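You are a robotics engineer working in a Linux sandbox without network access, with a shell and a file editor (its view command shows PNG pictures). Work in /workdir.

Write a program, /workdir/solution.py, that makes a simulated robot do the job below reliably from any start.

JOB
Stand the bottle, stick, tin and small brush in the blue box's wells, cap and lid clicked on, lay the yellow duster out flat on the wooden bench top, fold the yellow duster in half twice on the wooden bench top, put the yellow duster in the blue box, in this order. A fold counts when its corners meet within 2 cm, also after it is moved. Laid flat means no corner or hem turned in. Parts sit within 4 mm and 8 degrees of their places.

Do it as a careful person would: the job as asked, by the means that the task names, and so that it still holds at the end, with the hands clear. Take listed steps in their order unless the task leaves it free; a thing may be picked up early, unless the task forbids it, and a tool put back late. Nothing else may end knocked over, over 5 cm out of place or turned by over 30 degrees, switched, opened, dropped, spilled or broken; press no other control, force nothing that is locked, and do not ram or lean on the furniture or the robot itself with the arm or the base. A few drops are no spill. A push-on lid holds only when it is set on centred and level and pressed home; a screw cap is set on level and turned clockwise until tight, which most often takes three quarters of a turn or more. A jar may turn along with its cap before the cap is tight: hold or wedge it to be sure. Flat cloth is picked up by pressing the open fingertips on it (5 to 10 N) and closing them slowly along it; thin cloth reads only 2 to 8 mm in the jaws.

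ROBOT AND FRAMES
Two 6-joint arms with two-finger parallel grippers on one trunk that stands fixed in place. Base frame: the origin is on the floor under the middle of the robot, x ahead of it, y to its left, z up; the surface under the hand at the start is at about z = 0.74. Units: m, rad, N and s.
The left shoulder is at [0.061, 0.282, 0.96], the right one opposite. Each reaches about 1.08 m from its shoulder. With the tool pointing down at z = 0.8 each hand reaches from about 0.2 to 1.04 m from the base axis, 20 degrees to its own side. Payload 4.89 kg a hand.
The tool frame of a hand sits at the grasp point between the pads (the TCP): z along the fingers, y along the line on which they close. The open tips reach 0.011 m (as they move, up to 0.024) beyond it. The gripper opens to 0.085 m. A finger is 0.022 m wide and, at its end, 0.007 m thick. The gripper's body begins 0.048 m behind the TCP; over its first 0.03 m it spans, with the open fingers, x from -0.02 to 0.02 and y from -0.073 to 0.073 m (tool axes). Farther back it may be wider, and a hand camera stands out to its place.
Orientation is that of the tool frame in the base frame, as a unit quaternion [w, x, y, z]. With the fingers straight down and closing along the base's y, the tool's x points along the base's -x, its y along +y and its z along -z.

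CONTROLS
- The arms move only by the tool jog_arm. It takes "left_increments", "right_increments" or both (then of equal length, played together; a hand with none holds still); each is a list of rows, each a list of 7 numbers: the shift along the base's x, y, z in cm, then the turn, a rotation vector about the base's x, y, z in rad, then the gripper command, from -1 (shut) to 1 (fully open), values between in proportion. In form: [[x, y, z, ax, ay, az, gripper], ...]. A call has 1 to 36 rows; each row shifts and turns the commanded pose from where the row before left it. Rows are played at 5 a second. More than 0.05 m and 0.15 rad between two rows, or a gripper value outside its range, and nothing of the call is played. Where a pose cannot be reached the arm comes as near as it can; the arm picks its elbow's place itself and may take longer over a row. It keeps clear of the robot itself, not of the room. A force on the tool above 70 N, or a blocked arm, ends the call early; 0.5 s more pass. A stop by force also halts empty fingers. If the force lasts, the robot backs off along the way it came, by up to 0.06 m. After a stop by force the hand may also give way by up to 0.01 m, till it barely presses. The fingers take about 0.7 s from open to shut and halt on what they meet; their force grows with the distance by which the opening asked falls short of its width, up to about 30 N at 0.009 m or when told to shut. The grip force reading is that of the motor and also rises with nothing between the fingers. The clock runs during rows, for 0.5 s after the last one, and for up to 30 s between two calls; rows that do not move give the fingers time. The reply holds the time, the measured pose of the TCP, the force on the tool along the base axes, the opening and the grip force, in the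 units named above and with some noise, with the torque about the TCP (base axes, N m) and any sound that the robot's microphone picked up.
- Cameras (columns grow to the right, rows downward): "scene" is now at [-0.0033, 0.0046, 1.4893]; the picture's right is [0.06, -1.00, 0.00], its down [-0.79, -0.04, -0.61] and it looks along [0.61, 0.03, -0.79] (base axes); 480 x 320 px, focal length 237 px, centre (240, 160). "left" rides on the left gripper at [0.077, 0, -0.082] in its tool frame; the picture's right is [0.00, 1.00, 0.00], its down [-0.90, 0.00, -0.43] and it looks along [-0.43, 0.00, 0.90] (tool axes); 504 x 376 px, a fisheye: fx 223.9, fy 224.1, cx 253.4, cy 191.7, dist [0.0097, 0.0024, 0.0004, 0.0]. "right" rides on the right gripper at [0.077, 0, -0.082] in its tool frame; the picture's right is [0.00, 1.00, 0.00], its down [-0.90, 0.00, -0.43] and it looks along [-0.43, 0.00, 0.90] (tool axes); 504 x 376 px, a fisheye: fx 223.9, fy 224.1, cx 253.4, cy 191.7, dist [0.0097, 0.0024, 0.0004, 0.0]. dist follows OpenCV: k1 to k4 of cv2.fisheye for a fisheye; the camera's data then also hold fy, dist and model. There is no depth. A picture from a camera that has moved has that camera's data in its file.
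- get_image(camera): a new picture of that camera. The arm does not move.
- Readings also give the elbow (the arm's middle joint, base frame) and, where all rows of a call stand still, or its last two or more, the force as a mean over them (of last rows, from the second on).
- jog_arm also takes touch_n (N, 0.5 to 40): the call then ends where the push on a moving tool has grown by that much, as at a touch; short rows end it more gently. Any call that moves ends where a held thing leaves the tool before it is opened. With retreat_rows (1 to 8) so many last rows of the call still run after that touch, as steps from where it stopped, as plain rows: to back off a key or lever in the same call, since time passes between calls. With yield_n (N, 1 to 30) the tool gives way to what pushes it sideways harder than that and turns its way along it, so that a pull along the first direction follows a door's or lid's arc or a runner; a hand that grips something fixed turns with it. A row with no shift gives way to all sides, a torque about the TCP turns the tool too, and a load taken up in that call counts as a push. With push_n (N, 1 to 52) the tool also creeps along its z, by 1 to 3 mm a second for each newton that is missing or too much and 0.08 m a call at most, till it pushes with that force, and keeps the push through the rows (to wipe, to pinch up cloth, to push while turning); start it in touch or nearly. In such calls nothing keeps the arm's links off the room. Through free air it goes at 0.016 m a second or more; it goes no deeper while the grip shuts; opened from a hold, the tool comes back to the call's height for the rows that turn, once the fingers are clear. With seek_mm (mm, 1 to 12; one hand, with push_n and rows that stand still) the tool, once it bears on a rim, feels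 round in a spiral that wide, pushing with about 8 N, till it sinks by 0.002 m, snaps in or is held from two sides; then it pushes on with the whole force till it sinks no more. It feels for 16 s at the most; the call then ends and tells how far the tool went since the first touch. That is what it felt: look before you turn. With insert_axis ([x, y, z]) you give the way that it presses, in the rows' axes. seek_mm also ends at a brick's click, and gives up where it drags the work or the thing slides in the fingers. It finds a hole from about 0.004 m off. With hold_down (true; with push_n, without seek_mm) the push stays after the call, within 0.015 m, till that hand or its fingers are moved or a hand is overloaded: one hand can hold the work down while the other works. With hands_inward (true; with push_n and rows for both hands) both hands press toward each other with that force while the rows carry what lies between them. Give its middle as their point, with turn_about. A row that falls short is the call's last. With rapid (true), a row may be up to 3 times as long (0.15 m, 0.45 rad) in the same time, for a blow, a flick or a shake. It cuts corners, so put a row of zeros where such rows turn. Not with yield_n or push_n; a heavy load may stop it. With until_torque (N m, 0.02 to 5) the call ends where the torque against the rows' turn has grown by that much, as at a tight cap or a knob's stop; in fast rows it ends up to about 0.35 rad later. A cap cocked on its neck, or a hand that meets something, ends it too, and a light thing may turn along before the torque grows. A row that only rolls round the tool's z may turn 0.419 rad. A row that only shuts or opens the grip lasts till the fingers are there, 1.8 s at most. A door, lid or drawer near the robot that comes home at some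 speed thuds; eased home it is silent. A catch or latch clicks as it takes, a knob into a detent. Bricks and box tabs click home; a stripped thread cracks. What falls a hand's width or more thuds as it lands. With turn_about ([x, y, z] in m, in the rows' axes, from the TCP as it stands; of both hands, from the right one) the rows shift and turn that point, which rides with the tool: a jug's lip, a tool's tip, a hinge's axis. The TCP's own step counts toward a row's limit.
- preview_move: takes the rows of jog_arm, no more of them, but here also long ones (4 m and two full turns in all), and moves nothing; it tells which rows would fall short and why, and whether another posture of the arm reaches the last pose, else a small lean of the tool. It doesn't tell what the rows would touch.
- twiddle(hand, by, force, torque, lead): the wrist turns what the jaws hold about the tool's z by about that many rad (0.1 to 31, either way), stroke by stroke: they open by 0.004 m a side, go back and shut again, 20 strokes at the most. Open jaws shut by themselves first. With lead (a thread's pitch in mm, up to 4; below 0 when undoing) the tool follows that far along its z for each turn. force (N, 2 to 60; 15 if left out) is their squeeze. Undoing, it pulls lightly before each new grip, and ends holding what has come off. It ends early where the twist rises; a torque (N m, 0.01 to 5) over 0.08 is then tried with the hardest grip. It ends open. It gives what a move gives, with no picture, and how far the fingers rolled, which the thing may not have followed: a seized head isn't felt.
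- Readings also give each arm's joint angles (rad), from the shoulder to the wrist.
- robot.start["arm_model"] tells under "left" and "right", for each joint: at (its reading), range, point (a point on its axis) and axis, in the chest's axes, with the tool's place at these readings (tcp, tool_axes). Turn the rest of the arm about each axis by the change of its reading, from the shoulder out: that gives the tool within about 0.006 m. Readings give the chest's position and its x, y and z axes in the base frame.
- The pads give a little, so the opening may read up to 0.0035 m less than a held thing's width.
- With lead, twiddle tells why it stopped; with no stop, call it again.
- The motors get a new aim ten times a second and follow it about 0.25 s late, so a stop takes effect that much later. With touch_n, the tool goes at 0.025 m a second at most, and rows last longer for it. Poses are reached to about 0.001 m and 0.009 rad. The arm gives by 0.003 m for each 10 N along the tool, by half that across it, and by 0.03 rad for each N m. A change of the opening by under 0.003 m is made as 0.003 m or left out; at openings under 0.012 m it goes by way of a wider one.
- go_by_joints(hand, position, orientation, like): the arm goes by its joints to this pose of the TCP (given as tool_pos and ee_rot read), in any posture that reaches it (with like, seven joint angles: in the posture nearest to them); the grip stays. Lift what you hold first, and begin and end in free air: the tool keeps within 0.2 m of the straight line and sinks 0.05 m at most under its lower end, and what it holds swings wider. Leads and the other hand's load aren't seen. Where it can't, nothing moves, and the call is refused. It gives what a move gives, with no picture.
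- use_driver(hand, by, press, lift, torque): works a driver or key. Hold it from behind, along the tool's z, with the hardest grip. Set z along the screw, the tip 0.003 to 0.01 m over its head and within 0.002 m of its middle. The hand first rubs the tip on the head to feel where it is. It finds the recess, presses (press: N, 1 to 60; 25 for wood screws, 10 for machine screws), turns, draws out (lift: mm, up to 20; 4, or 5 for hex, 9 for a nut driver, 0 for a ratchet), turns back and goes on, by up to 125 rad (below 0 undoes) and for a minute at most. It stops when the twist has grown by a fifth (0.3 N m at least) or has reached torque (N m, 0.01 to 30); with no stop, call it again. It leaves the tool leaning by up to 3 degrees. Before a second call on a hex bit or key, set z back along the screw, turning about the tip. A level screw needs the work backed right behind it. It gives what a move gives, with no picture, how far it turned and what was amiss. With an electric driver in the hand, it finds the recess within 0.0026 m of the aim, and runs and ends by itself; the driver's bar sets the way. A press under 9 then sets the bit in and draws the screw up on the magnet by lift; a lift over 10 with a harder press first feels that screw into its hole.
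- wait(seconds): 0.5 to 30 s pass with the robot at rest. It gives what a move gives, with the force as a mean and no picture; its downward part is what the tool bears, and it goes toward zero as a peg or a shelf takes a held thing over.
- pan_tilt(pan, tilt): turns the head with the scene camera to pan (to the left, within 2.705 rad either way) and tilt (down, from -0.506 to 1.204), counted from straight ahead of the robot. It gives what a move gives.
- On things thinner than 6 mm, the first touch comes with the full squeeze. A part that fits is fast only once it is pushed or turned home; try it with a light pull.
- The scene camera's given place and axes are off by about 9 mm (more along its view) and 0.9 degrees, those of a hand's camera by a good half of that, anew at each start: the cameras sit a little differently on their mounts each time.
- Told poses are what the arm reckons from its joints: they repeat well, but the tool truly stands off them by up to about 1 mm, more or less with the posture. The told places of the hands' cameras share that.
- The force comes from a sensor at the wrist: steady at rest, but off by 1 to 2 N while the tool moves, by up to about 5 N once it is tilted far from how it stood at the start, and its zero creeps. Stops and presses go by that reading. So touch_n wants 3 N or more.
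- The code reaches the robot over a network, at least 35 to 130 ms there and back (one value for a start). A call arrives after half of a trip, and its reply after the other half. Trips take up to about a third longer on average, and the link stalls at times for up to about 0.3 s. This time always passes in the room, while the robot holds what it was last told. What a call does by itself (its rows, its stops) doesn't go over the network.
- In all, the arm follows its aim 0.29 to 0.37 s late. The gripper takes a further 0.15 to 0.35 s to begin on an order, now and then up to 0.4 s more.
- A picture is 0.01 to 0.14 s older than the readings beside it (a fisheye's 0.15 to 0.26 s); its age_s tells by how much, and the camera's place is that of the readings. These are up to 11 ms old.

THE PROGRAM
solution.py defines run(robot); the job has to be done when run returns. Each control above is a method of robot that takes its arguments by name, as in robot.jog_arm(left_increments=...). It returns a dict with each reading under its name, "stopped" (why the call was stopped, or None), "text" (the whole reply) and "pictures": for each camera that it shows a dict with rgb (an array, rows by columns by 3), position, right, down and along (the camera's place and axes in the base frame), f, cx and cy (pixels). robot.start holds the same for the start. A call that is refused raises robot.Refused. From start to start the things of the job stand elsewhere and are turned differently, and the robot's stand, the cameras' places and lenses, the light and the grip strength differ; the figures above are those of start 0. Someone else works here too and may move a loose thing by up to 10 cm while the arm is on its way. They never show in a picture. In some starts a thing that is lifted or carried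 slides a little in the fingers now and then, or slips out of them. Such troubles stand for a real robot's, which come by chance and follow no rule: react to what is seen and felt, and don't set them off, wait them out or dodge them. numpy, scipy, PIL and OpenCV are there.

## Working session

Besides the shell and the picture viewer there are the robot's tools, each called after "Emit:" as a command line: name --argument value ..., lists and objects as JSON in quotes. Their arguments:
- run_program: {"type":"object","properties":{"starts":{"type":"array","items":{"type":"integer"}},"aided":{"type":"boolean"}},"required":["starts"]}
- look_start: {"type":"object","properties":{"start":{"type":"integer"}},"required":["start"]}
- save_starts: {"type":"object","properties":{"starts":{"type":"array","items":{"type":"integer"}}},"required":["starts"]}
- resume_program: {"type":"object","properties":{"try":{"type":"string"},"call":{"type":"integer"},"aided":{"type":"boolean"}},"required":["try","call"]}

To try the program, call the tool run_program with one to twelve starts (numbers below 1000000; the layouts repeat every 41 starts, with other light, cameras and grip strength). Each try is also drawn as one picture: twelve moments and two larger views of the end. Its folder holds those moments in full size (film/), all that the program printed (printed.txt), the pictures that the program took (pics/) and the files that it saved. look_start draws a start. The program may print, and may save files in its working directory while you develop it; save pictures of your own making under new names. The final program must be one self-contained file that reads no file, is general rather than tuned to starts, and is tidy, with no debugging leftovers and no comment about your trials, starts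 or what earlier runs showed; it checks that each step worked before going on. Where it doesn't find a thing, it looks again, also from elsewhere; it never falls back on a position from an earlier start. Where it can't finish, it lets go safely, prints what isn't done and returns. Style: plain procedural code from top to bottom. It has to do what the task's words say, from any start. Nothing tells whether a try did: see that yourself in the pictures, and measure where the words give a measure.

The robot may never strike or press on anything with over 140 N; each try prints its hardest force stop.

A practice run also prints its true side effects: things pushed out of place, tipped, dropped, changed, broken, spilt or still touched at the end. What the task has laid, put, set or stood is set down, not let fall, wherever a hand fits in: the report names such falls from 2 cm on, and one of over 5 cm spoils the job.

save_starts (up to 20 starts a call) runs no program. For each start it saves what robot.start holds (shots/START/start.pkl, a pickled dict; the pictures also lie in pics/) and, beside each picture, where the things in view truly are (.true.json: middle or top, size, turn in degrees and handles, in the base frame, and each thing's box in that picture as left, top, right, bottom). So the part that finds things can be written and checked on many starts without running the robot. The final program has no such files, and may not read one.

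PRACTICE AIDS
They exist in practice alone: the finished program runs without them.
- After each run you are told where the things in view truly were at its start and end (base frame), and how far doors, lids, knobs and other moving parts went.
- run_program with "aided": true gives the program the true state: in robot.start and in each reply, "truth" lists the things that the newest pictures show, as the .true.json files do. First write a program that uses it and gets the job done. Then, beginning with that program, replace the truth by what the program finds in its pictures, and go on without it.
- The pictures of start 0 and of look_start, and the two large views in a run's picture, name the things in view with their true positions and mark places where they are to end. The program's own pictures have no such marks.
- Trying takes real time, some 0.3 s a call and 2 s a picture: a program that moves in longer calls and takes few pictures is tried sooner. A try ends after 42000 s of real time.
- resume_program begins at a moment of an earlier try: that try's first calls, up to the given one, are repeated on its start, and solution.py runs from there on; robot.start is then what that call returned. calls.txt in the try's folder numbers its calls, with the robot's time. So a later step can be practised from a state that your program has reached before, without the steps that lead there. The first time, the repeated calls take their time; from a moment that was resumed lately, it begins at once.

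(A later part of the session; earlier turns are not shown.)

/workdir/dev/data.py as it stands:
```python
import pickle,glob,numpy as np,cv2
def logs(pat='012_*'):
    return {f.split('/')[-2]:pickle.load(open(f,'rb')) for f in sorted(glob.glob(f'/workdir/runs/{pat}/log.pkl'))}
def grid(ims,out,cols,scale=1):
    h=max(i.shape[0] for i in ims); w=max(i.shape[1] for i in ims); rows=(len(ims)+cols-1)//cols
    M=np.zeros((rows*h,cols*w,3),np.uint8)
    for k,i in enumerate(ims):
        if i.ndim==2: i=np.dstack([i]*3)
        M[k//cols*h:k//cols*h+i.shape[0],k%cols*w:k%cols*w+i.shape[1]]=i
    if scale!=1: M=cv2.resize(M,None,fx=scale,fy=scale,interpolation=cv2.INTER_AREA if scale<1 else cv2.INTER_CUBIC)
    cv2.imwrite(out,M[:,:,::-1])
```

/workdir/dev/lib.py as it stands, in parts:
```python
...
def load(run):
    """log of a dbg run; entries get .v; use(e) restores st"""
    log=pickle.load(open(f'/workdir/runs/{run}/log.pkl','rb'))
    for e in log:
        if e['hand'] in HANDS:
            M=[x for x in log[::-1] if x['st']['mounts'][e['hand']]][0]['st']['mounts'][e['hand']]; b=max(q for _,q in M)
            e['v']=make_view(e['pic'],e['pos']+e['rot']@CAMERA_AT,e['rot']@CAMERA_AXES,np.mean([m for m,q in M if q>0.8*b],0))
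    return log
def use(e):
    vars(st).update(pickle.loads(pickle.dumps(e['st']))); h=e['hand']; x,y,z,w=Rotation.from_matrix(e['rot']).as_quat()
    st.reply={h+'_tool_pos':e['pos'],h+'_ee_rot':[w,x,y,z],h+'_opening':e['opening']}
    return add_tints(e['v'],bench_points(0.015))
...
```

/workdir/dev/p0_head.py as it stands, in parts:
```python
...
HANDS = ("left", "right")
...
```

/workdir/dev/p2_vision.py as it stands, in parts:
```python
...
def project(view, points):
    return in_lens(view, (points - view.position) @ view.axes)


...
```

```bash
cd /workdir/runs && for s in 13 18 32 40; do echo "=== $s"; awk '/pre-release_edge|clamp_edge/ && !f {f=1; for(i=NR-6;i<NR;i++) print a[i]} {a[NR]=$0} f' 047_start$s/say.txt | grep -v shape_of | cut -c1-210; done
```

```text
=== 13
[228 441s p34] see_duster  254 673 1 | 247 361 1 | -5 383 -62 | -1 681 -57 open 0.81
[236 454s p35] see_duster  332 677 1 | 326 365 1 | 14 381 1 | 17 682 1 open 0.97
[244 468s p36] see_duster  298 672 1 | 298 363 1 | -12 370 -9 | -13 678 -8 open 0.96
[250 481s p38] clamp_edge tips -3 654 3 op 1.8 F [2, 2, 3] / -3 392 3 op 1.8 F [1, 1, 2] 295 669 1 | 293 360 1 | -8 372 12 | -16 678 8 open 0.96
[253 486s p40] pre-release_edge tips 279 645 13 op 1.8 F [0, 0, 1] / 276 390 13 op 1.8 F [0, 0, 0] 298 669 1 | 298 360 1 | 277 371 27 | 279 670 26 open 0.51
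[260 500s p41] see_duster  298 669 1 | 299 359 1 | 291 368 7 | 296 670 3 open 0.51
[268 518s p42] see_duster  33 556 1 | 343 568 1 | 334 559 7 | 33 550 2 open 0.51
[276 532s p43] see_duster  -12 559 -9 | 300 560 1 | 290 552 7 | -16 554 -3 open 0.5
[284 545s p44] see_duster  -15 559 -11 | 296 561 1 | 285 553 7 | -20 554 -6 open 0.49
[290 557s p46] clamp_edge tips -2 532 4 op 2.4 F [4, 1, 9] / -1 429 7 op 2.4 F [3, -1, 11] -19 559 7 | 293 561 1 | 283 553 7 | -21 553 13 open 0.49
[293 562s p48] pre-release_edge tips 269 534 15 op 2.1 F [-1, 0, 0] / 260 432 14 op 2.1 F [0, 1, 1] 266 561 31 | 295 560 2 | 288 553 5 | 269 556 34 open 0.24
[300 576s p49] see_duster  291 562 7 | 295 560 2 | 288 553 2 | 297 556 3 open 0.24
[308 592s p50] see_duster  25 544 3 | 49 580 2 | 54 573 2 | 52 581 3 open 0.27
[316 605s p51] see_duster  -33 521 -8 | -12 561 -1 | -6 554 2 | -9 562 4 open 0.27
[322 618s p53] clamp_edge tips -3 538 4 op 2.8 F [4, 1, 9] / -3 420 4 op 5.9 F [2, 0, 6] -37 521 17 | -12 560 7 | -7 554 6 | -10 561 9 open 0.27
[326 629s p55] pre-release_edge tips 102 220 25 op 2.4 F [1, 0, 2] / 102 103 26 op 2.8 F [0, 0, 2] 90 204 59 | 96 243 34 | 100 236 29 | 99 243 32 open 0.23
[333 642s p56] see_duster  55 202 8 | 72 242 6 | 84 237 6 | 84 243 7 open 0.27
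IN BOX spread 50
=== 18
[357 705s p54] see_duster  14 672 2 | 14 367 1 | 328 367 5 | 322 676 10 open 0.97
[365 717s p55] see_duster  -20 675 -4 | -10 362 0 | 299 374 4 | 288 677 9 open 0.97
[373 730s p56] see_duster  -21 675 -8 | -15 364 -12 | 292 373 4 | 284 675 10 open 0.96
[379 741s p58] clamp_edge tips -3 649 3 op 1.5 F [5, -2, -1] / -3 387 3 op 1.5 F [1, 0, 1] -19 674 10 | -12 365 18 | 292 373 4 | 284 675 10 open 0.95
[382 747s p60] pre-release_edge tips 267 646 13 op 1.5 F [0, 1, 0] / 269 399 13 op 1.5 F [0, 0, 0] 265 670 31 | 270 381 34 | 294 373 6 | 285 676 9 open 0.48
  [384] SHORT  left hand out of reach: row 5 (row 5: joint 3 at its end (1 is at the shoulder); short by 0.013 m and 0.0 rad) right_tool_pos: [0.8207,
[389 761s p61] see_duster  285 672 5 | 296 379 10 | 295 372 3 | 285 676 5 open 0.48
[397 777s p62] see_duster  38 552 4 | 336 555 9 | 341 555 3 | 36 554 4 open 0.51
[405 790s p63] see_duster  -22 553 -1 | 288 556 9 | 293 555 3 | -22 557 -2 open 0.5
[413 802s p64] see_duster  -26 552 -15 | 280 560 9 | 285 560 3 | -26 556 -17 open 0.48
[419 816s p66] clamp_edge tips -2 533 4 op 2.0 F [6, -3, 3] / -3 430 3 op 12.0 F [2, 0, 1] -28 554 16 | 271 553 9 | 276 553 3 | -26 556 15 open 0.49
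[422 821s p68] pre-release_edge tips 257 533 17 op 2.0 F [-1, 1, 3] / 256 431 17 op 12.0 F [1, 1, -1] 258 554 44 | 278 552 9 | 281 550 2 | 257 556 43 open 0.24
[429 835s p69] see_duster  302 549 1 | 279 553 2 | 280 551 2 | 293 554 2 open 0.27
[437 851s p70] see_duster  56 583 1 | 51 560 3 | 53 563 2 | 33 547 1 open 0.28
[445 863s p71] see_duster  -19 565 -3 | -20 541 -3 | -18 543 -6 | -33 524 -14 open 0.28
[451 876s p73] clamp_edge tips -3 536 5 op 2.8 F [6, -3, 6] / -4 416 4 op 6.4 F [3, -1, 3] -18 564 13 | -20 539 13 | -18 541 11 | -36 523 20 open 0.28
[455 887s p75] pre-release_edge tips 100 224 23 op 2.8 F [2, -1, -1] / 101 104 24 op 2.8 F [1, 0, -1] 91 252 37 | 91 228 40 | 92 230 38 | 81 212 53 open 0.24
[462 900s p76] see_duster  80 255 5 | 72 229 8 | 72 230 6 | 60 214 5 open 0.28
IN BOX spread 46
=== 32
[312 633s p46] see_duster  -10 370 -59 | 246 373 1 | 241 681 5 | -0 673 -61 open 0.8
[320 648s p47] see_duster  14 363 1 | 322 363 1 | 321 674 4 | 12 668 1 open 0.98
[328 662s p48] see_duster  -16 364 -7 | 291 370 1 | 288 676 5 | -17 676 -6 open 0.97
[334 675s p50] clamp_edge tips -3 651 2 op 1.6 F [3, 0, 2] / -2 387 3 op 2.1 F [0, -1, 4] -10 366 16 | 291 370 1 | 288 676 5 | -19 674 9 open 0.97
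[337 680s p52] pre-release_edge tips 275 653 13 op 1.6 F [0, 0, 0] / 271 395 13 op 1.6 F [1, 0, 0] 271 379 36 | 293 370 1 | 290 675 5 | 275 675 30 open 0.49
[344 695s p53] see_duster  296 372 15 | 292 369 1 | 290 676 3 | 292 674 13 open 0.49
[352 713s p54] see_duster  341 563 8 | 344 558 1 | 43 556 3 | 41 550 11 open 0.48
[360 728s p55] see_duster  290 556 8 | 294 552 1 | -18 552 5 | -20 548 9 open 0.51
[368 741s p56] see_duster  281 559 8 | 285 554 1 | -27 551 -8 | -30 546 -2 open 0.51
[374 754s p58] clamp_edge tips -3 526 4 op 2.1 F [4, -2, 4] / -2 433 7 op 2.1 F [2, -2, 10] 278 559 8 | 282 554 1 | -22 551 13 | -25 546 15 open 0.49
[377 759s p60] pre-release_edge tips 263 527 19 op 2.1 F [-6, -5, 0] / 260 432 14 op 2.1 F [6, 5, 0] 280 566 1 | 283 562 1 | 262 552 41 | 263 543 42 open 0.24
[384 776s p61] see_duster  279 566 1 | 283 562 1 | 291 554 3 | 296 542 1 open 0.25
[392 793s p62] see_duster  31 553 1 | 36 557 1 | 31 545 2 | 55 567 1 open 0.27
[400 806s p63] see_duster  -22 549 -3 | -16 552 -6 | -21 541 -3 | 4 562 1 open 0.27
[406 818s p65] clamp_edge tips -2 532 6 op 3.7 F [6, -2, 8] / -2 425 8 op 3.9 F [2, -3, 12] -22 547 14 | -17 550 12 | -24 540 17 | 0 560 6 open 0.25
[410 829s p67] pre-release_edge tips 102 218 23 op 2.8 F [0, -2, 1] / 101 110 22 op 3.2 F [2, 1, 1] 92 233 41 | 93 237 37 | 92 226 44 | 102 246 19 open 0.23
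[417 844s p68] see_duster  71 236 5 | 73 238 5 | 75 226 8 | 98 248 5 open 0.26
IN BOX spread 32
=== 40
[281 532s p42] see_duster  241 361 3 | -15 367 -63 | -9 672 -63 | 245 676 1 open 0.81
[289 545s p43] see_duster  323 363 1 | 13 370 4 | 17 675 1 | 328 680 1 open 0.97
[297 558s p44] see_duster  290 364 3 | -17 365 -1 | -14 675 -9 | 293 677 1 open 0.98
[303 570s p46] clamp_edge tips -3 652 3 op 1.6 F [1, -1, 3] / -3 389 2 op 1.6 F [-3, 1, 1] 290 364 3 | -11 367 17 | -16 673 10 | 293 677 1 open 0.97
[306 575s p48] pre-release_edge tips 275 649 13 op 1.6 F [0, 0, 0] / 267 393 14 op 1.6 F [0, 0, 0] 290 364 3 | 268 373 33 | 275 670 28 | 295 677 1 open 0.5
  [308] SHORT  left hand out of reach: row 6 (row 6: joint 3 at its end (1 is at the shoulder); short by 0.012 m and 0.0 rad) right_tool_pos: [0.787, 
[313 590s p49] see_duster  290 364 1 | 284 367 4 | 287 672 5 | 295 677 1 open 0.5
[321 607s p50] see_duster  347 543 1 | 340 540 2 | 43 559 6 | 37 573 1 open 0.5
[329 620s p51] see_duster  297 557 1 | 290 552 2 | -16 545 -1 | -20 559 -5 open 0.5
[337 633s p52] see_duster  291 560 1 | 285 555 2 | -20 543 -9 | -22 559 -14 open 0.5
[343 644s p54] clamp_edge tips -3 533 4 op 1.9 F [1, -2, 7] / -3 430 6 op 2.4 F [-1, 0, 7] 287 557 1 | 281 552 2 | -22 541 14 | -25 556 16 open 0.48
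[346 650s p56] pre-release_edge tips 264 534 16 op 1.9 F [0, 0, 0] / 265 434 14 op 1.9 F [0, 0, 2] 289 559 1 | 283 555 2 | 265 542 36 | 265 557 43 open 0.25
[353 666s p57] see_duster  289 559 1 | 283 555 2 | 292 544 2 | 294 561 1 open 0.26
[361 682s p58] see_duster  46 572 1 | 49 565 2 | 59 571 2 | 29 552 1 open 0.27
[369 694s p59] see_duster  -17 563 -4 | -15 557 0 | -5 562 4 | -32 545 -8 open 0.27
[375 706s p61] clamp_edge tips -2 531 5 op 3.2 F [2, -3, 12] / -2 431 7 op 2.9 F [2, 0, 10] -20 561 7 | -15 555 12 | -6 562 10 | -35 543 21 open 0.27
[379 717s p63] pre-release_edge tips 101 212 24 op 2.9 F [0, -1, 1] / 101 112 22 op 2.4 F [-1, 1, 1] 82 237 32 | 96 236 36 | 101 244 30 | 84 223 56 open 0.23
[386 730s p64] see_duster  63 239 5 | 74 235 6 | 83 243 7 | 56 220 5 open 0.27
IN BOX spread 35
```

```bash
cd /workdir/dev && cat show.py dbg_prev.py dbg_skip.py; rm -f /tmp/m.png; python3 show.py -n 4 -s 500 047s0:49,50,51,52,57,58,59,60 047s40:53,54,55,56
```

```text
# show.py [-n cols] [-s size] run:idx,idx ... : hand pictures rectified on the bench (raw with r suffix), scene pictures cropped
from lib import *
a=sys.argv[1:]; N=6; S=200; U,V,H=0.17,0.5,0.24
while a[0][0]=='-':
    if a[0]=='-n': N=int(a[1])
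    if a[0]=='-s': S=int(a[1])
    if a[0]=='-c': U,V,H=map(float,a[1].split(','))
    a=a[2:]
ims=[]
for x in a:
    r,idx=x.split(':'); r=r.replace('s','_start'); log=load(r)
    for i in idx.split(','):
        e=log[int(i.rstrip('r'))]; cell=2*H/S
        if e['hand'] in HANDS and i[-1]!='r':
            v=use(e); pts=grid_points(on_bench(U,V,TABLE+0.002),st.bench_yaw,H,H,cell/2)
            im=cv2.resize(np.clip(sample(v.rgb,project(v,pts)),0,255).astype(np.uint8),(S,S),interpolation=cv2.INTER_AREA)
            for c in e['truth']['yellow duster']['own_corners']:
                u,w=bench_uv(np.array(c)); cv2.circle(im,(int((w-V+H)/cell),int((u-U+H)/cell)),2,(0,0,255),-1)
            im=np.ascontiguousarray(im[::-1,::-1])
        elif e['hand'] in HANDS: im=cv2.resize(np.ascontiguousarray(e['pic']['rgb'][30:300,117:387]),(S,S),interpolation=cv2.INTER_AREA)
        else: im=cv2.resize(np.ascontiguousarray(e['pic']['rgb'][10:190,100:280]),(S,S),interpolation=cv2.INTER_CUBIC)
        cv2.putText(im,'%s:%s'%(r[9:],i),(2,12),0,0.42,(255,255,255)); ims.append(im)
while len(ims)%N and len(ims)>N: ims.append(ims[0]*0)
cv2.imwrite('/tmp/m.png',np.vstack([np.hstack(ims[k:k+N]) for k in range(0,len(ims),N)])[...,::-1])
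def _run(robot):
    begin(robot); first_look(); b=_T['wooden bench top']; st.bench_yaw=a=math.radians(b['yaw'])
    st.bench_corner=np.array(b['top'])-0.75*heading(a)-0.40*heading(a+math.pi/2)
    print(bench_uv(shoulder('left')).round(2))
    for name,across in (('F1',{'left':0.646,'right':0.394}),('F2',{'left':0.53,'right':0.43})):
      try:
        lead({hand: [tip_pose(hand, (-0.02, across[hand] + 0.05 * SIDE[hand]), 0.17, *clamp_attitude(hand, 0.4, 0.2))] for hand in HANDS}, 0.045)
      except Trouble as t: print(t); continue
      st.grip={h:0.3 for h in HANDS}; out=''
      for left in ((1.3,0),(1.15,0),(1.0,0),(1.15,0.2)):
        for right in ((1.15,0),(1.0,0),(0.85,0),(1.15,0.25),(1.0,0.25),(0.85,0.25),(1.15,0.45),(0.9,0.45)):
            holds = {"left": clamp_attitude("left", *left), "right": clamp_attitude("right", *right)}
            way={hand: [scoop_pose((u, across[hand]), height, *holds[hand], 0.055) for u, height in ((-0.045, 0.04), (-0.04, -0.026), (-0.004, -0.026))] for hand in HANDS}
            rows=path_rows(way,1.0,1.0); t=robot.preview_move(**{h+'_increments':rows[h] for h in rows})['text']
            out+='o' if 'fall short' not in t else 'A' if 'other arm' in t else 'x'
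            if out[-1]=='x': st.why=t
        out+=' '
      print(name,out)
    print(getattr(st,'why','')[:300])
# resume after the parts phase
def _run(robot):
    robot.start=dict(robot.start); begin(robot)
    st.grip={h:grip_command(opening(h)) for h in HANDS}
    robot.start['pictures']=robot.get_image(camera='scene')['pictures']
    first_look(); st.done=list(PARTS); survey()
    try: lay_out()
    except Trouble as t: print('Not done',t)
```

View /tmp/m.png

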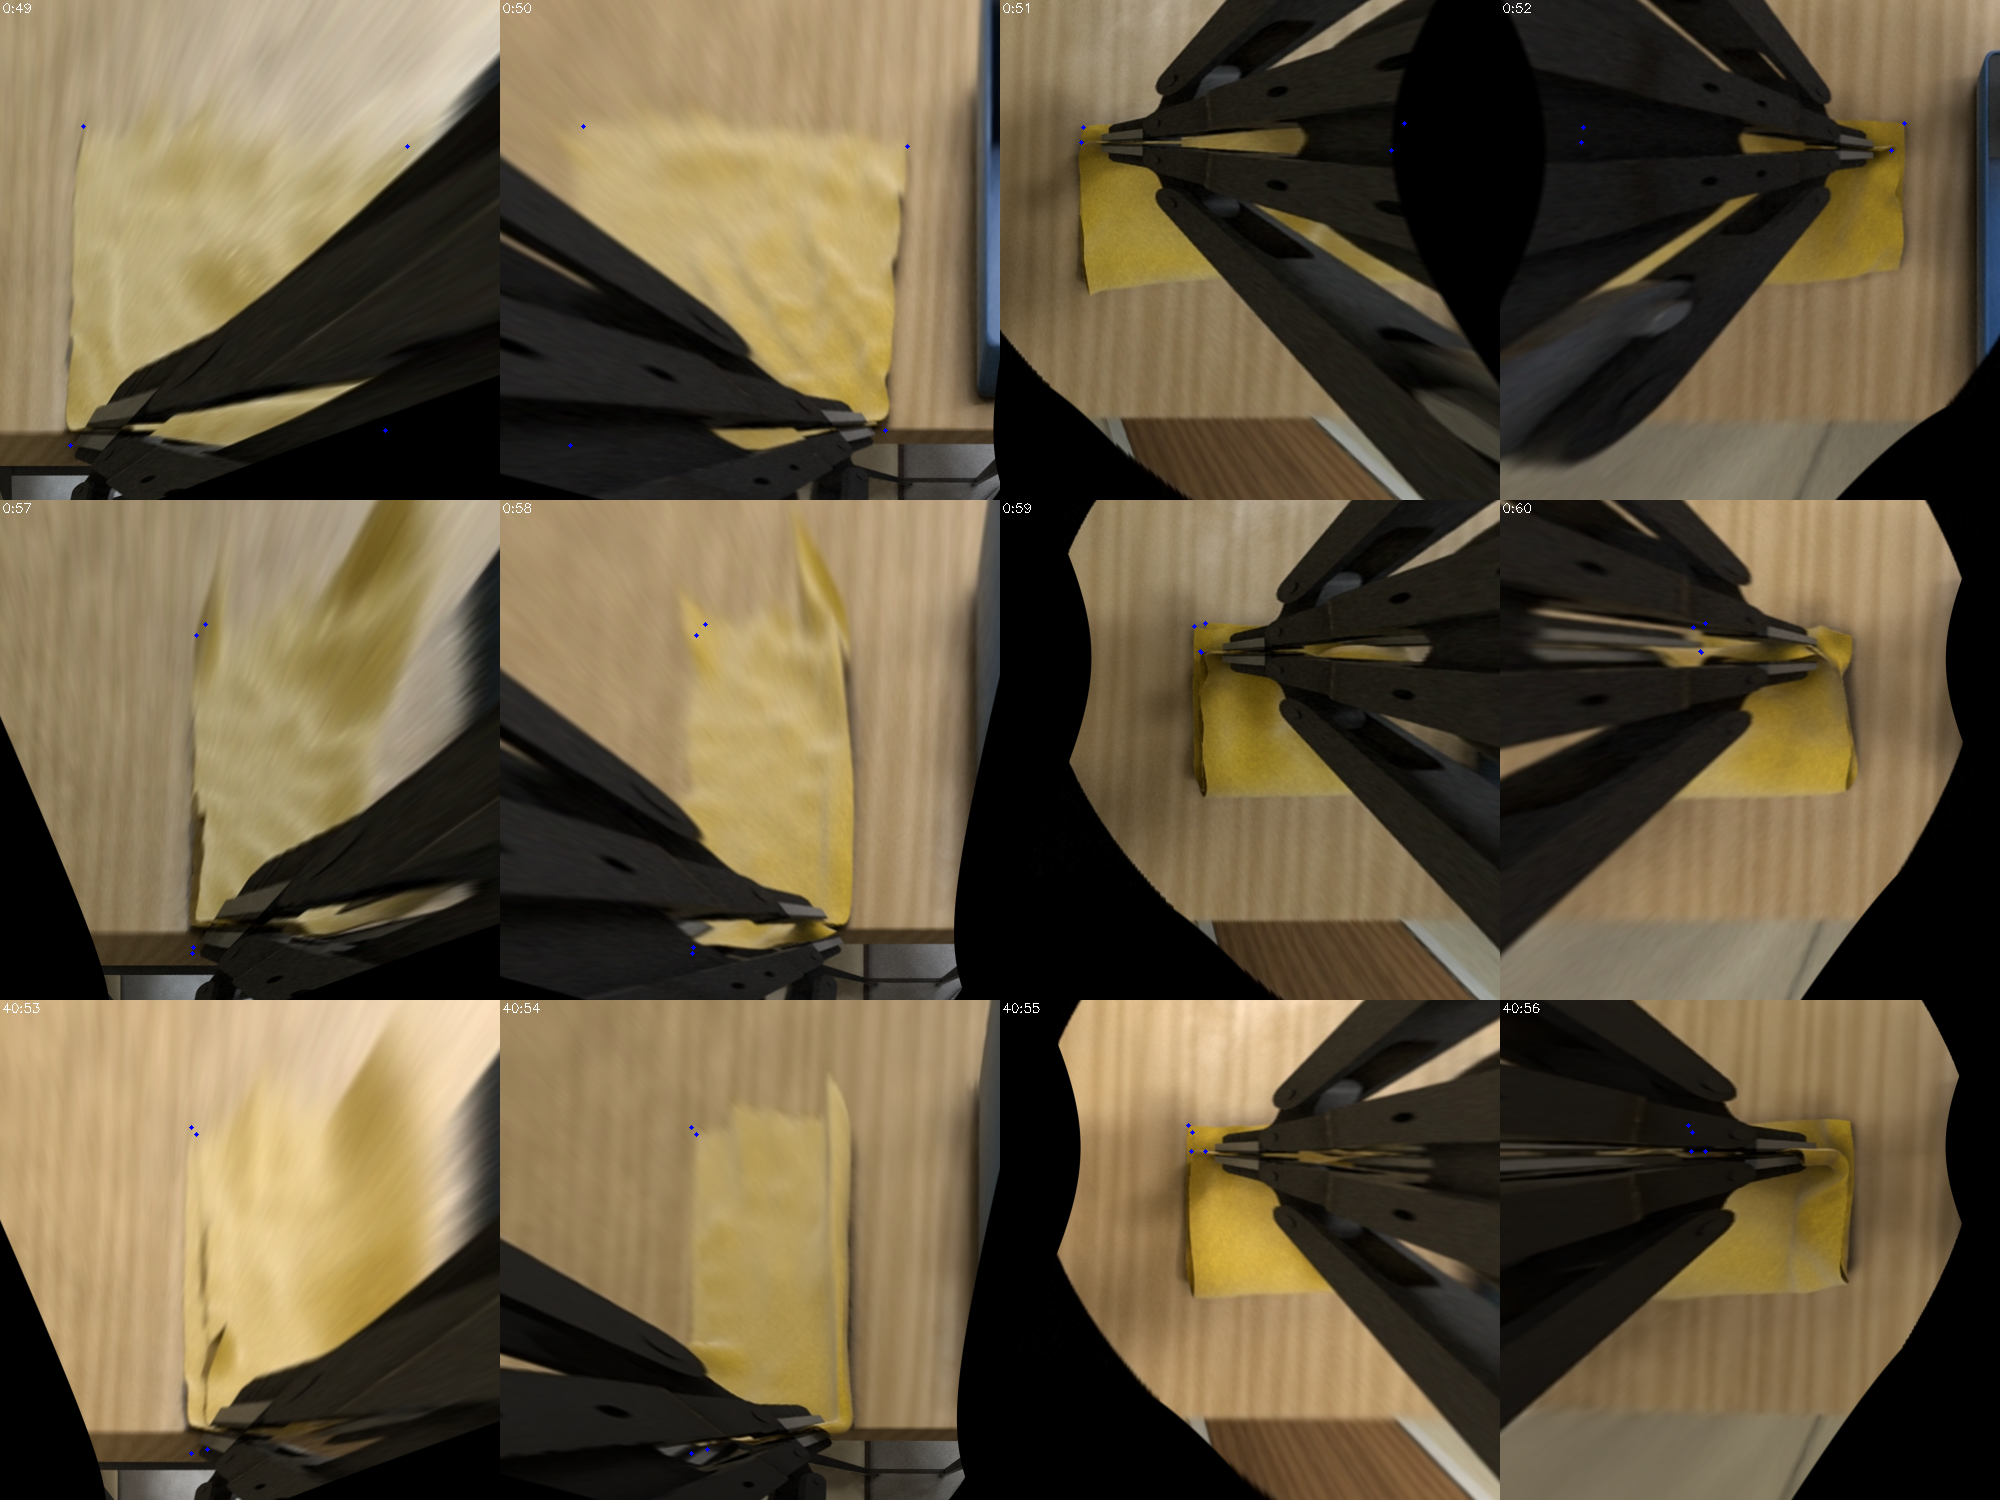

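```bash
cd /workdir/dev && cat > raw.py <<'E'
# raw.py x0,y0,w,h scale cols run:idx,.. : raw crops
from lib import *
x0,y0,w,h=map(int,sys.argv[1].split(',')); k=float(sys.argv[2]); N=int(sys.argv[3]); ims=[]
for x in sys.argv[4:]:
    r,idx=x.split(':'); r=r.replace('s','_start'); log=load(r)
    for i in idx.split(','):
        e=log[int(i)]
        im=cv2.resize(np.ascontiguousarray(e['pic']['rgb'][y0:y0+h,x0:x0+w]),None,fx=k,fy=k,interpolation=cv2.INTER_CUBIC)
        if e['hand'] in HANDS:
            v=use(e)
            for p in project(v,np.array(e['truth']['yellow duster']['own_corners'])): cv2.circle(im,(int((p[0]-x0+.5)*k),int((p[1]-y0+.5)*k)),2,(0,0,255),-1)
        cv2.putText(im,'%s:%s'%(r[9:],i),(2,12),0,0.42,(255,255,255)); ims.append(im)
while len(ims)%N and len(ims)>N: ims.append(ims[0]*0)
cv2.imwrite('/tmp/m.png',np.vstack([np.hstack(ims[k:k+N]) for k in range(0,len(ims),N)])[...,::-1])
E
rm -f /tmp/m.png; python3 raw.py 173,110,160,160 2.2 4 047s0:49,51,57,59,58,60,50,52 047s18:65,67,66,68
```

```text
(no output)
```

View /tmp/m.png

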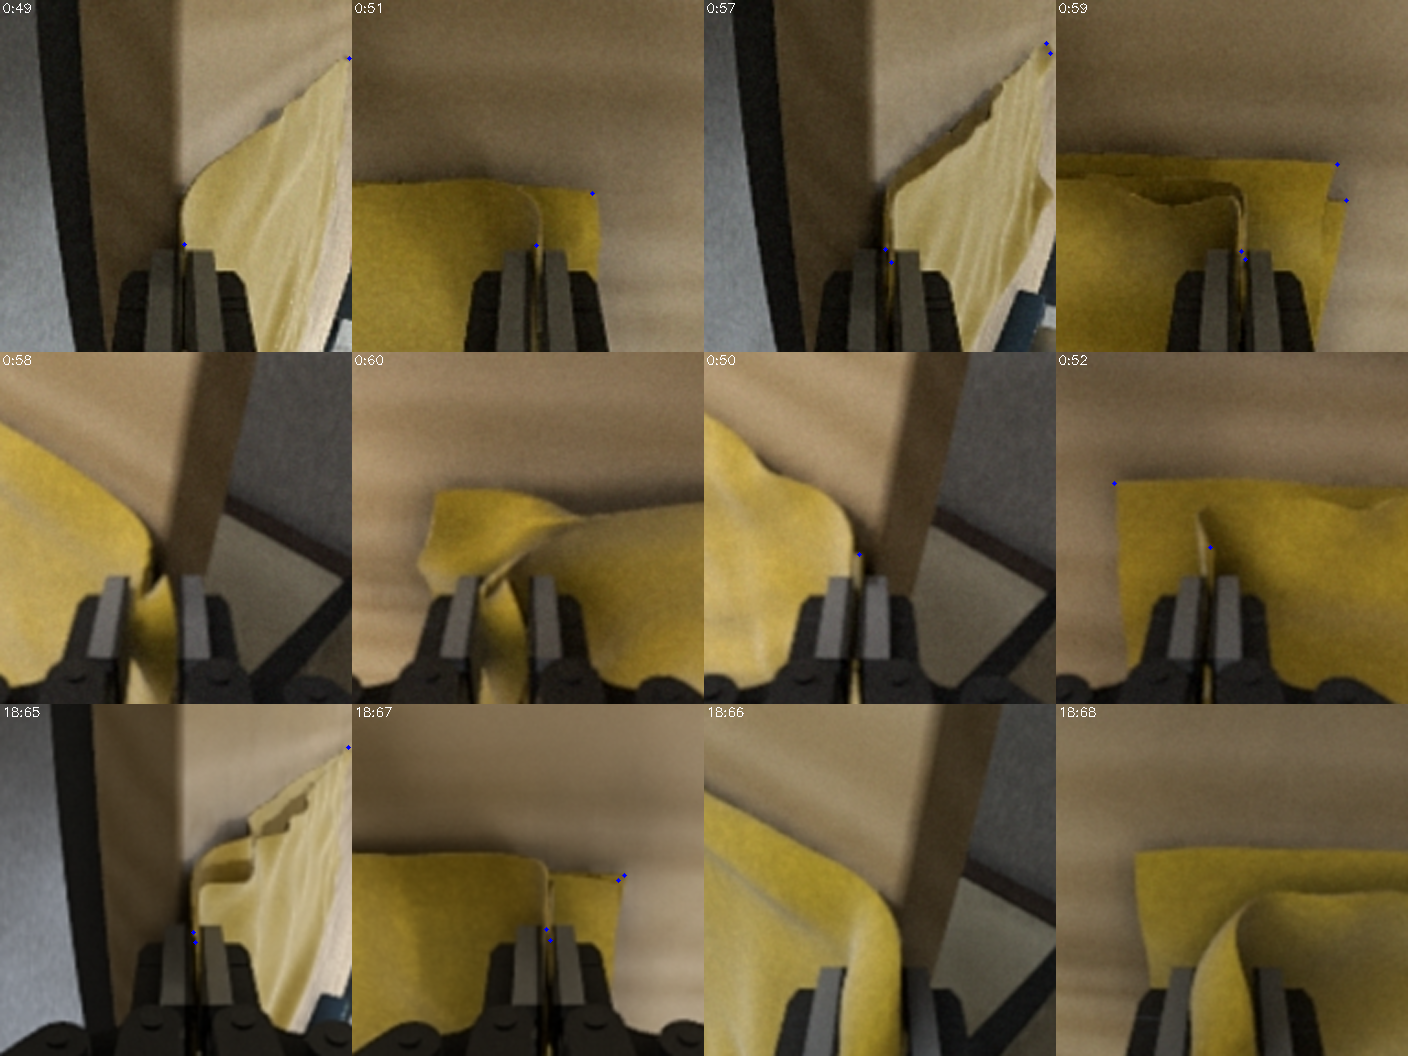

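```bash
cd /workdir/runs && grep -v "^\[.*\] \(grasp\|err\)" 047_start5/say.txt | awk '/see_duster/ {f=1} f' | cut -c1-170 | head -70; echo; cat 047_start2/say.txt | cut -c1-200 | tail -32
```

```text
[189 316s p28] see_duster  129 489 10 | 191 531 4 | 144 340 1 | 82 366 1 open 0.26
[189 316s p28] shape_of sides 114 206 yaw 11.5 gap 34 near 78 511, 131 333, far 190 529, 208 339,
[193 330s p28] pinch left 171 508 -2.28 op 0.0032
[198 345s p29] see_duster  63 533 1 | 1 703 27 | 191 517 1 | 304 501 1 open 0.42
[206 367s p29] pinch left 283 519 2.46 op 0.0014
[211 384s p30] see_duster  195 545 20 | 302 403 1 | 215 514 1 | 3 691 36 open 0.46
[215 394s p30] pinch right 207 449 3.03 op 0.0083
[218 400s p31] lift_and_stretch 0.323 74 356 102 | 216 242 215 | 75 305 142 | -82 506 286 open 0.21
[225 413s p32] see_duster  140 432 10 | 359 402 12 | 172 427 1 | 120 699 36 open 0.42
[229 423s p32] pinch right 171 459 1.59 op 0.004
[232 428s p33] lift_and_stretch 0.236 310 377 304 | 329 360 48 | 336 369 321 | 328 661 317 open 0.11
[240 447s p34] see_duster  4 378 -57 | 236 374 18 | -26 374 -24 | -17 631 -53 open 0.4
[240 447s p34] shape_of sides 293 128 yaw -41.4 gap 70 near 9 590, -10 496, far 226 398, 129 363,
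[244 461s p34] pinch left 212 383 2.7 op 0.0014
[249 479s p35] see_duster  205 493 25 | -1 668 11 | 182 473 6 | 299 386 8 open 0.44
[253 489s p35] pinch right 197 413 -3.08 op 0.0029
[256 496s p36] lift_and_stretch 0.338 44 364 84 | -75 499 248 | 132 299 156 | 196 187 223 open 0.15
[263 509s p37] see_duster  115 442 1 | 121 690 1 | 247 413 2 | 413 389 2 open 0.53
[267 518s p37] pinch right 149 462 1.52 op 0.0022
[270 524s p38] lift_and_stretch 0.246 322 369 297 | 305 647 306 | 335 630 82 | 345 384 38 open 0.11
[278 543s p39] see_duster  -8 380 -63 | -46 636 -29 | 249 660 1 | 239 349 1 open 0.78
[278 543s p39] shape_of sides 252 294 yaw 0.0 gap 29 near 3 641, -3 364, far 249 659, 242 350,
[286 556s p40] see_duster  12 388 1 | 22 674 1 | 331 671 1 | 317 361 1 open 0.95
[286 556s p40] shape_of sides 310 301 yaw -2.6 gap 12 near 17 675, 11 383, far 331 670, 317 362,
[294 570s p41] see_duster  -11 377 -13 | -9 671 -4 | 302 662 1 | 290 358 1 open 0.95
[294 570s p41] shape_of sides 304 306 yaw -2.4 gap 13 near -3 676, -8 371, far 300 662, 289 359,
[302 583s p42] see_duster  -12 375 -16 | -12 666 -11 | 296 663 1 | 287 358 1 open 0.95
[302 583s p42] shape_of sides 301 307 yaw -1.7 gap 13 near -7 674, -7 367, far 294 663, 286 359,
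[308 597s p44] clamp_edge tips -3 649 3 op 1.4 F [6, -5, 7] / -2 395 7 op 2.2 F [4, 0, 6] -4 373 11 | -10 671 7 | 293 659 1 | 274 350 1 open 0.94
[311 602s p46] pre-release_edge tips 277 637 12 op 1.4 F [0, 0, 1] / 261 385 11 op 1.4 F [0, 1, 2] 260 364 18 | 277 659 18 | 292 659 1 | 303 349 1 open 0.5
[318 617s p47] see_duster  297 358 4 | 290 659 9 | 292 659 1 | 303 349 1 open 0.51
[318 617s p47] shape_of sides 153 316 yaw 2.4 gap 5 near 133 660, 149 341, far 288 661, 301 348,
duster: the corners of the fold do not meet
[322 623s p48] see_duster  297 358 4 | 290 659 9 | 292 659 1 | 303 349 1 open 0.51
[322 623s p48] shape_of sides 153 316 yaw 2.5 gap 5 near 133 660, 149 341, far 288 661, 300 349,
[326 636s p48] pinch left 168 360 0.9 op 0.0022
[331 652s p49] see_duster  111 656 1 | 219 446 18 | 192 422 1 | 112 673 1 open 0.38
[339 673s p49] pinch left 184 448 2.04 op 0.0022
[344 689s p50] see_duster  176 543 0 | -3 676 11 | 5 690 29 | 184 483 1 open 0.32
[352 716s p50] pinch left 240 539 2.4 op 0.0043
[357 733s p51] see_duster  55 656 1 | 233 507 14 | 196 469 1 | 89 674 1 open 0.35
[365 756s p51] pinch left 191 499 1.9 op 0.0022
[370 772s p52] see_duster  214 526 1 | 2 660 20 | -3 699 25 | 201 529 1 open 0.3
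[378 798s p52] pinch left 237 537 2.39 op 0.0036
[383 815s p53] see_duster  19 600 1 | 234 496 1 | 184 411 1 | 73 632 9 open 0.4
[387 826s p53] pinch right 209 518 1.08 op 0.0025
[390 833s p54] lift_and_stretch 0.243 -22 425 191 | 150 282 260 | 208 285 233 | -7 414 147 open 0.19
[397 847s p55] see_duster  120 579 8 | 346 483 2 | 365 404 1 | 104 541 15 open 0.43
[401 857s p55] pinch right 150 525 1.24 op 0.0022
[404 861s p56] lift_and_stretch 0.154 314 522 269 | 327 466 74 | 329 345 102 | 306 448 288 open 0.1
duster: the hands do not hold two neighbouring corners
  [405] SHORT  left hand out of reach: row 3 (row 3: joint 3 at its end (1 is at the shoulder); short by 0.014 m and 0.0 rad) right_tool_pos: [0.7903,
[413 884s p57] see_duster  283 511 8 | 202 483 1 | 131 356 15 | 287 470 14 open 0.42
[413 884s p57] shape_of sides 216 197 yaw 13.0 gap 37 near 130 546, 144 359, far 322 611, 335 426,
[417 897s p57] pinch left 302 605 -1.43 op 0.0112
[422 911s p58] see_duster  63 615 17 | 114 553 5 | 241 499 16 | 106 606 10 open 0.28
time cap

start 2 variant 0
  [103] STOP stopped in row 5 (right hand): the held thing left the tool; the commanded pose is now the
brush: it slipped out of the fingers
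  [136] STOP stopped in row 1 (right hand): the held thing left the tool; the commanded pose is now the
brush: it slipped out of the fingers
brush: the part is not in the right hand
  [192] STOP stopped in row 1 (right hand): the force on the tool passed its limit at 70 N (the reading
brush: the part is not in the right hand
brush: the fingers met something on their way to the brush
  [243] STOP stopped in row 1 (right hand): the held thing left the tool; the commanded pose is now the
brush: it slipped out of the fingers
Not done: the brush is not in the box
```

```bash
cd /workdir/dev && cat p5_parts.py
```

```text
# ---------------------------------------------------------------- the parts

def grip_width(name, turn):
    """The width of a part between jaws whose yaw is turned by this much from the part's own."""
    size = PARTS[name].size
    return 2 * (size[int(abs(math.cos(turn)) > 0.7)] if np.ndim(size) else size)


def grasp_pose(name, place, yaw, tilt, width):
    """The pose that holds an upright part, the fingers tilted about the line on which they close."""
    part, lean = PARTS[name], tilt * heading(yaw)[:2]
    contact = place + (part.height - part.depth + 0.006 * math.cos(tilt) + 0.011 * abs(math.sin(tilt))) * UP
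    return contact - attitude(yaw, lean).apply([0, 0, tip_length(width) - 0.006]), yaw, lean


def room_for(hand, position, yaw, lean, width, cylinders):
    """The gripper's clearance in this pose, or None if the arm cannot come down to it from above."""
    if can_reach(hand, position, yaw, lean) and can_reach(hand, position + 0.08 * UP, yaw, lean):
        return clearance(gripper_balls(position, yaw, lean, width), cylinders)
    return None


def seat_yaws(name, turn):
    """The yaws in which a hand may set the part in, the best first."""
    if name == "brush":
        return [st.box_yaw + turn, st.box_yaw + turn + math.pi]
    return [st.box_yaw + side * (math.pi / 2 + off) for off in (0, 0.4, -0.4, 0.8, -0.8) for side in (1, -1)]


def seating_yaw(hand, name, turn, tilt):
    """The yaw in which the hand has most room to set the part in, or None."""
    width, cylinders = grip_width(name, turn), posts(name, "box", "duster", *PARTS[name].closes[:1])
    rooms = [(room_for(hand, *grasp_pose(name, seat(name), yaw, tilt, width), width + 0.01, cylinders), yaw)
             for yaw in seat_yaws(name, turn)]
    rooms = [(min(room, 0.006), yaw) for room, yaw in rooms if room is not None and room > 0.001]
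    return max(rooms, key=lambda option: option[0])[1] if rooms else None


def plan_grasp(name, *leaving_out):
    """The hand, its turn from the part's yaw and its tilt that take the part best and can also set it in."""
    place, part_yaw = st.places[name]
    cylinders, options = posts(name, *leaving_out), []
    cylinders = cylinders[np.hypot(*(cylinders[:, :2] - place[:2]).T) < 0.2]
    turns = np.arange(4) * math.pi / 2 if name == "brush" else np.arange(24) * math.pi / 12
    for tilt in sorted(np.arange(-8, 9) / 10, key=abs):
        if options and min(options)[0] < abs(tilt):
            break
        for hand in HANDS:
            for turn in turns:
                width = grip_width(name, turn)
                position, yaw, lean = grasp_pose(name, place, part_yaw + turn, tilt, width)
                room = room_for(hand, position, yaw, lean, width + 0.012, np.r_[cylinders, np.zeros((1, 4))])
                if room is not None and room > 0.0005 and seating_yaw(hand, name, turn, tilt) is not None:
                    cost = (abs(tilt) + 25 * max(0.0, 0.012 - room) + 0.05 * (hand == "right") + 4 * (width - 0.02)
                            + 0.04 * abs(wrap(yaw - arm_heading(hand, position))))
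                    options.append((cost - 4 * (grip_width(name, 0.0) - 0.02), hand, turn, tilt))
    return min(options)[1:] if options else None


def check_hold(hand, width):
    if not width - 0.007 < opening(hand) < width + 0.002:
        raise Trouble("the part is not in the %s hand" % hand)


def cloth_at_fingers(view, middle, yaw, width):
    """Whether the view shows the duster where the fingers would close on a low part."""
    if middle[2] > TABLE + 0.032:
        return False
    swept = [grid_points(middle + side * (width / 2 + 0.003) * heading(yaw + math.pi / 2), yaw, 0.012, 0.006, 0.003)
             for side in (-1, 1)]
    return any(np.nanmean(sample(likeness(view, YELLOW), project(view, points))) > 0.08 for points in swept)


def take(name):
    """Pick a part up; returns the hand, its turn from the part's yaw and its tilt."""
    plan, height = plan_grasp(name) or plan_grasp(name, "duster"), 0.05
    for _ in range(6):
        if plan is None:
            raise Trouble("there is no way to take hold of the %s" % name)
        hand, turn, tilt = plan
        width = grip_width(name, turn)
        place, yaw = st.places[name]
        position, tool_yaw, lean = grasp_pose(name, place, yaw + turn, tilt, width)
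        st.grip[hand] = grip_command(width + 0.012)
        go(hand, position + (PARTS[name].depth + height) * UP, tool_yaw, lean)
        view = look(hand)
        found = measure_part(view, name, place)
        if found is None:
            st.mistakes[name].append(place)
            raise Trouble("the %s is not where it was" % name)
        st.places[name] = found[0], yaw + wrap(found[1] - yaw, math.pi)
        if height < 0.05 and flat_distance(found[0], place) < 0.004:
            break
        if flat_distance(found[0], place) > 0.006:
            plan = plan_grasp(name) or plan_grasp(name, "duster")
        height = 0.022
    place, yaw = st.places[name]
    position, tool_yaw, lean = grasp_pose(name, place, yaw + turn, tilt, width)
    if cloth_at_fingers(view, place + (PARTS[name].height - PARTS[name].depth / 2) * UP, tool_yaw, width):
        pull_duster_from(place)
        raise Trouble("the duster lay on the %s" % name)
    settle(hand, at_height(position, tool_position(hand)[2]), tool_yaw, lean)
    if settle(hand, position, tool_yaw, lean, 0.005, touch_n=8):
        raise Trouble("the fingers met something on their way to the %s" % name)
    set_jaws([hand], width - 0.002)
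    play({hand: [[0.0] * 6 + [-1.0]] * 2})
    check_hold(hand, width)
    to_tool = tool_rotation(hand).inv()
    st.load[hand] = name, to_tool.apply(place - tool_position(hand)) * [1, 0, 1], to_tool * Rotation.from_euler("z", yaw)
    return hand, turn, tilt


def carrying_pose(hand, foot, yaw):
    """The pose of the hand in which its load stands upright at foot, with the hand at about this yaw."""
    _, offset, turn = st.load[hand]
    rotation = turn.inv()
    rotation = Rotation.from_euler("z", yaw - yaw_and_lean(rotation)[0]) * rotation
    return (foot - rotation.apply(offset), *yaw_and_lean(rotation))


def load_foot(hand):
    return tool_position(hand) + tool_rotation(hand).apply(st.load[hand][1])


def measure_load(hand, view):
    """See whether the part has slid or tipped between the fingers, and if so take it as it now sits."""
    name, _, turn = st.load[hand]
    before = tool_rotation(hand) * turn
    if name != "brush":
        before = before * Rotation.from_euler("z", bearing(turn.inv().apply([0, 1, 0])) - math.pi / 2)
    across = np.abs((before.inv() * tool_rotation(hand)).apply([0, 1, 0]))[:2] > 0.7
    spans = [*np.where(across, 0.001, 0.01), 0.012, *(0.15 * across), 0]
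    foot, rotation, quality = fit_part(view, name, load_foot(hand), before, spans)
    points = silhouette(PARTS[name].tiers, before.inv().apply(view.position - load_foot(hand)))[0]
    moved = project(view, foot + rotation.apply(points)) - project(view, load_foot(hand) + before.apply(points))
    if quality > 0.2 and np.linalg.norm(moved, axis=1).mean() > 4.5:
        to_tool = tool_rotation(hand).inv()
        st.load[hand] = name, to_tool.apply(foot - tool_position(hand)), to_tool * rotation


def find_seat(view, name):
    """Where the view shows that the part's foot belongs, or None."""
    part = PARTS[name]
    if part.well:
        found = fit_wells(view) or (find_box([view], grid_points(st.box, st.box_yaw, 0.13, 0.13, 0.01))
                                    and fit_box(view) and fit_wells(view))
        return seat(name) if found else None
    found = measure_part(view, part.closes[0], seat(part.closes[0]), FOAM - WELL_FLOOR)
    return found and found[0] + part.closes[1] * UP


def lower_load(hand, target, yaw, entry):
    """Lower the load till it bears; returns how far its foot then is above the target."""
    settle(hand, *carrying_pose(hand, at_height(target, load_foot(hand)[2]), yaw))
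    if not settle(hand, *carrying_pose(hand, target + (entry + 0.006) * UP, yaw), 0.005, touch_n=6):
        play({hand: [[0, 0, -0.2, 0, 0, 0, -1.0]] * int(entry / 0.002 + 7)}, touch_n=5)
    return load_foot(hand)[2] - target[2]


def release(hand, width):
    """Open the fingers a little and lift them off."""
    name = st.load[hand][0]
    st.places[name], st.load[hand] = (load_foot(hand), st.box_yaw), None
    set_jaws([hand], width + 0.01)
    play({hand: still_rows(hand, 2)})
    shift(hand, (PARTS[name].depth + 0.02) * UP, 0.02)


def set_in(hand, name, turn, tilt):
    """Carry the held part to its well, or onto the part that it closes, and let go of it there."""
    part, width = PARTS[name], grip_width(name, turn)
    entry = FOAM - WELL_FLOOR if part.well else PARTS[part.closes[0]].height - part.closes[1]
    for attempt in range(2):
        yaw = seating_yaw(hand, name, turn, tilt)
        if yaw is None:
            break
        hover = seat(name) + (entry + 0.03) * UP + (0.025 + np.max(part.size)) * heading(yaw)
        cylinders = posts(name)
        while clearance(load_balls(hand, *carrying_pose(hand, hover, yaw)), cylinders) < 0.015:
            hover += 0.005 * UP
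        go(hand, *carrying_pose(hand, hover, yaw), 0.03)
        check_hold(hand, width)
        view = look(hand)
        if attempt:
            measure_load(hand, view)
        target = find_seat(view, name)
        if target is None:
            break
        yaw += wrap(st.box_yaw + turn - yaw, math.pi) * (name == "brush")
        short = lower_load(hand, target, yaw, entry)
        check_hold(hand, width)
        if short > 0.005:
            play({hand: still_rows(hand, 30)}, push_n=8, seek_mm=4, insert_axis=[0, 0, -1])
            short = load_foot(hand)[2] - target[2]
        if short < 0.005 + 0.002 * bool(part.well):
            release(hand, width)
            return
        shift(hand, 0.02 * UP, 0.01)
    raise Trouble("the %s did not go in" % name)


def press_home(hand, name):
    """Press a cap or lid on with the shut fingertips, till it clicks."""
    top = st.places[name][0] + PARTS[name].height * UP
    yaw = seating_yaw(hand, name, 0.0, 0.0)
    st.grip[hand] = -1.0
    go(hand, top + (tip_length(0.0) + 0.02) * UP, yaw)
    play({hand: still_rows(hand, 4)})
    settle(hand, top + (tip_length(0.0) + 0.005) * UP, yaw)
    play({hand: [[0, 0, -0.2, 0, 0, 0, -1.0]] * 10}, touch_n=4)
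    for force in (30, 50):
        play({hand: still_rows(hand, 10)}, push_n=force)
        if any("snap" in line or "click" in line for line in st.heard):
            break
    shift(hand, 0.03 * UP, 0.015)
    if not any("snap" in line or "click" in line for line in st.heard):
        raise Trouble("the %s did not click on" % name)


def check_seated(hand, name):
    """Look at a part that has been set in."""
    yaw = tool_yaw(hand)
    st.grip[hand] = 1.0
    go(hand, at_height(seat(name) + 0.04 * heading(yaw), 0.9), yaw)
    found = measure_part(look(hand), name, seat(name), FOAM - WELL_FLOOR if PARTS[name].well else 0.0)
    if found is None or flat_distance(found[0], seat(name)) > 0.008:
        raise Trouble("the %s does not sit in its place" % name)
    st.places[name] = found


def put_down(hand):
    """Set what the hand holds on a free spot of the bench top, or just open it if it holds nothing."""
    if st.load[hand] is not None and opening(hand) > 0.015:
        name, yaw = st.load[hand][0], tool_yaw(hand)
        cylinders, spots = posts(name), bench_points(0.02)[3:-3, 3:-3].reshape(-1, 3)
        for spot in sorted(spots, key=lambda spot: flat_distance(spot, tool_position(hand))):
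            if clearance(np.array([[*spot, 0.07]]), cylinders) > 0 and can_reach(hand, *carrying_pose(hand, spot, yaw)):
                go(hand, *carrying_pose(hand, spot + 0.02 * UP, yaw), 0.03)
                lower_load(hand, spot, yaw, 0.0)
                release(hand, opening(hand))
                return
    st.load[hand] = None
    if st.grip[hand] < -0.9:
        set_jaws([hand], opening(hand) + 0.012)
    if tool_position(hand)[2] < 0.9:
        shift(hand, 0.06 * UP, 0.02)


def pack_part(name):
    """Stand one part in its well, or click it onto the part that it closes."""
    for attempt in range(6):
        try:
            if attempt or not st.rounds:
                survey()
            if name not in st.places:
                raise Trouble("the %s was not found" % name)
            hand, turn, tilt = take(name)
            st.heard = []
            set_in(hand, name, turn, tilt)
            if not PARTS[name].well:
                press_home(hand, name)
            check_seated(hand, name)
            st.done.append(name)
            return
        except Trouble as trouble:
            print("%s: %s" % (name, trouble))
            for hand in HANDS:
                put_down(hand)
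    raise Trouble("the %s is not in the box" % name)
```

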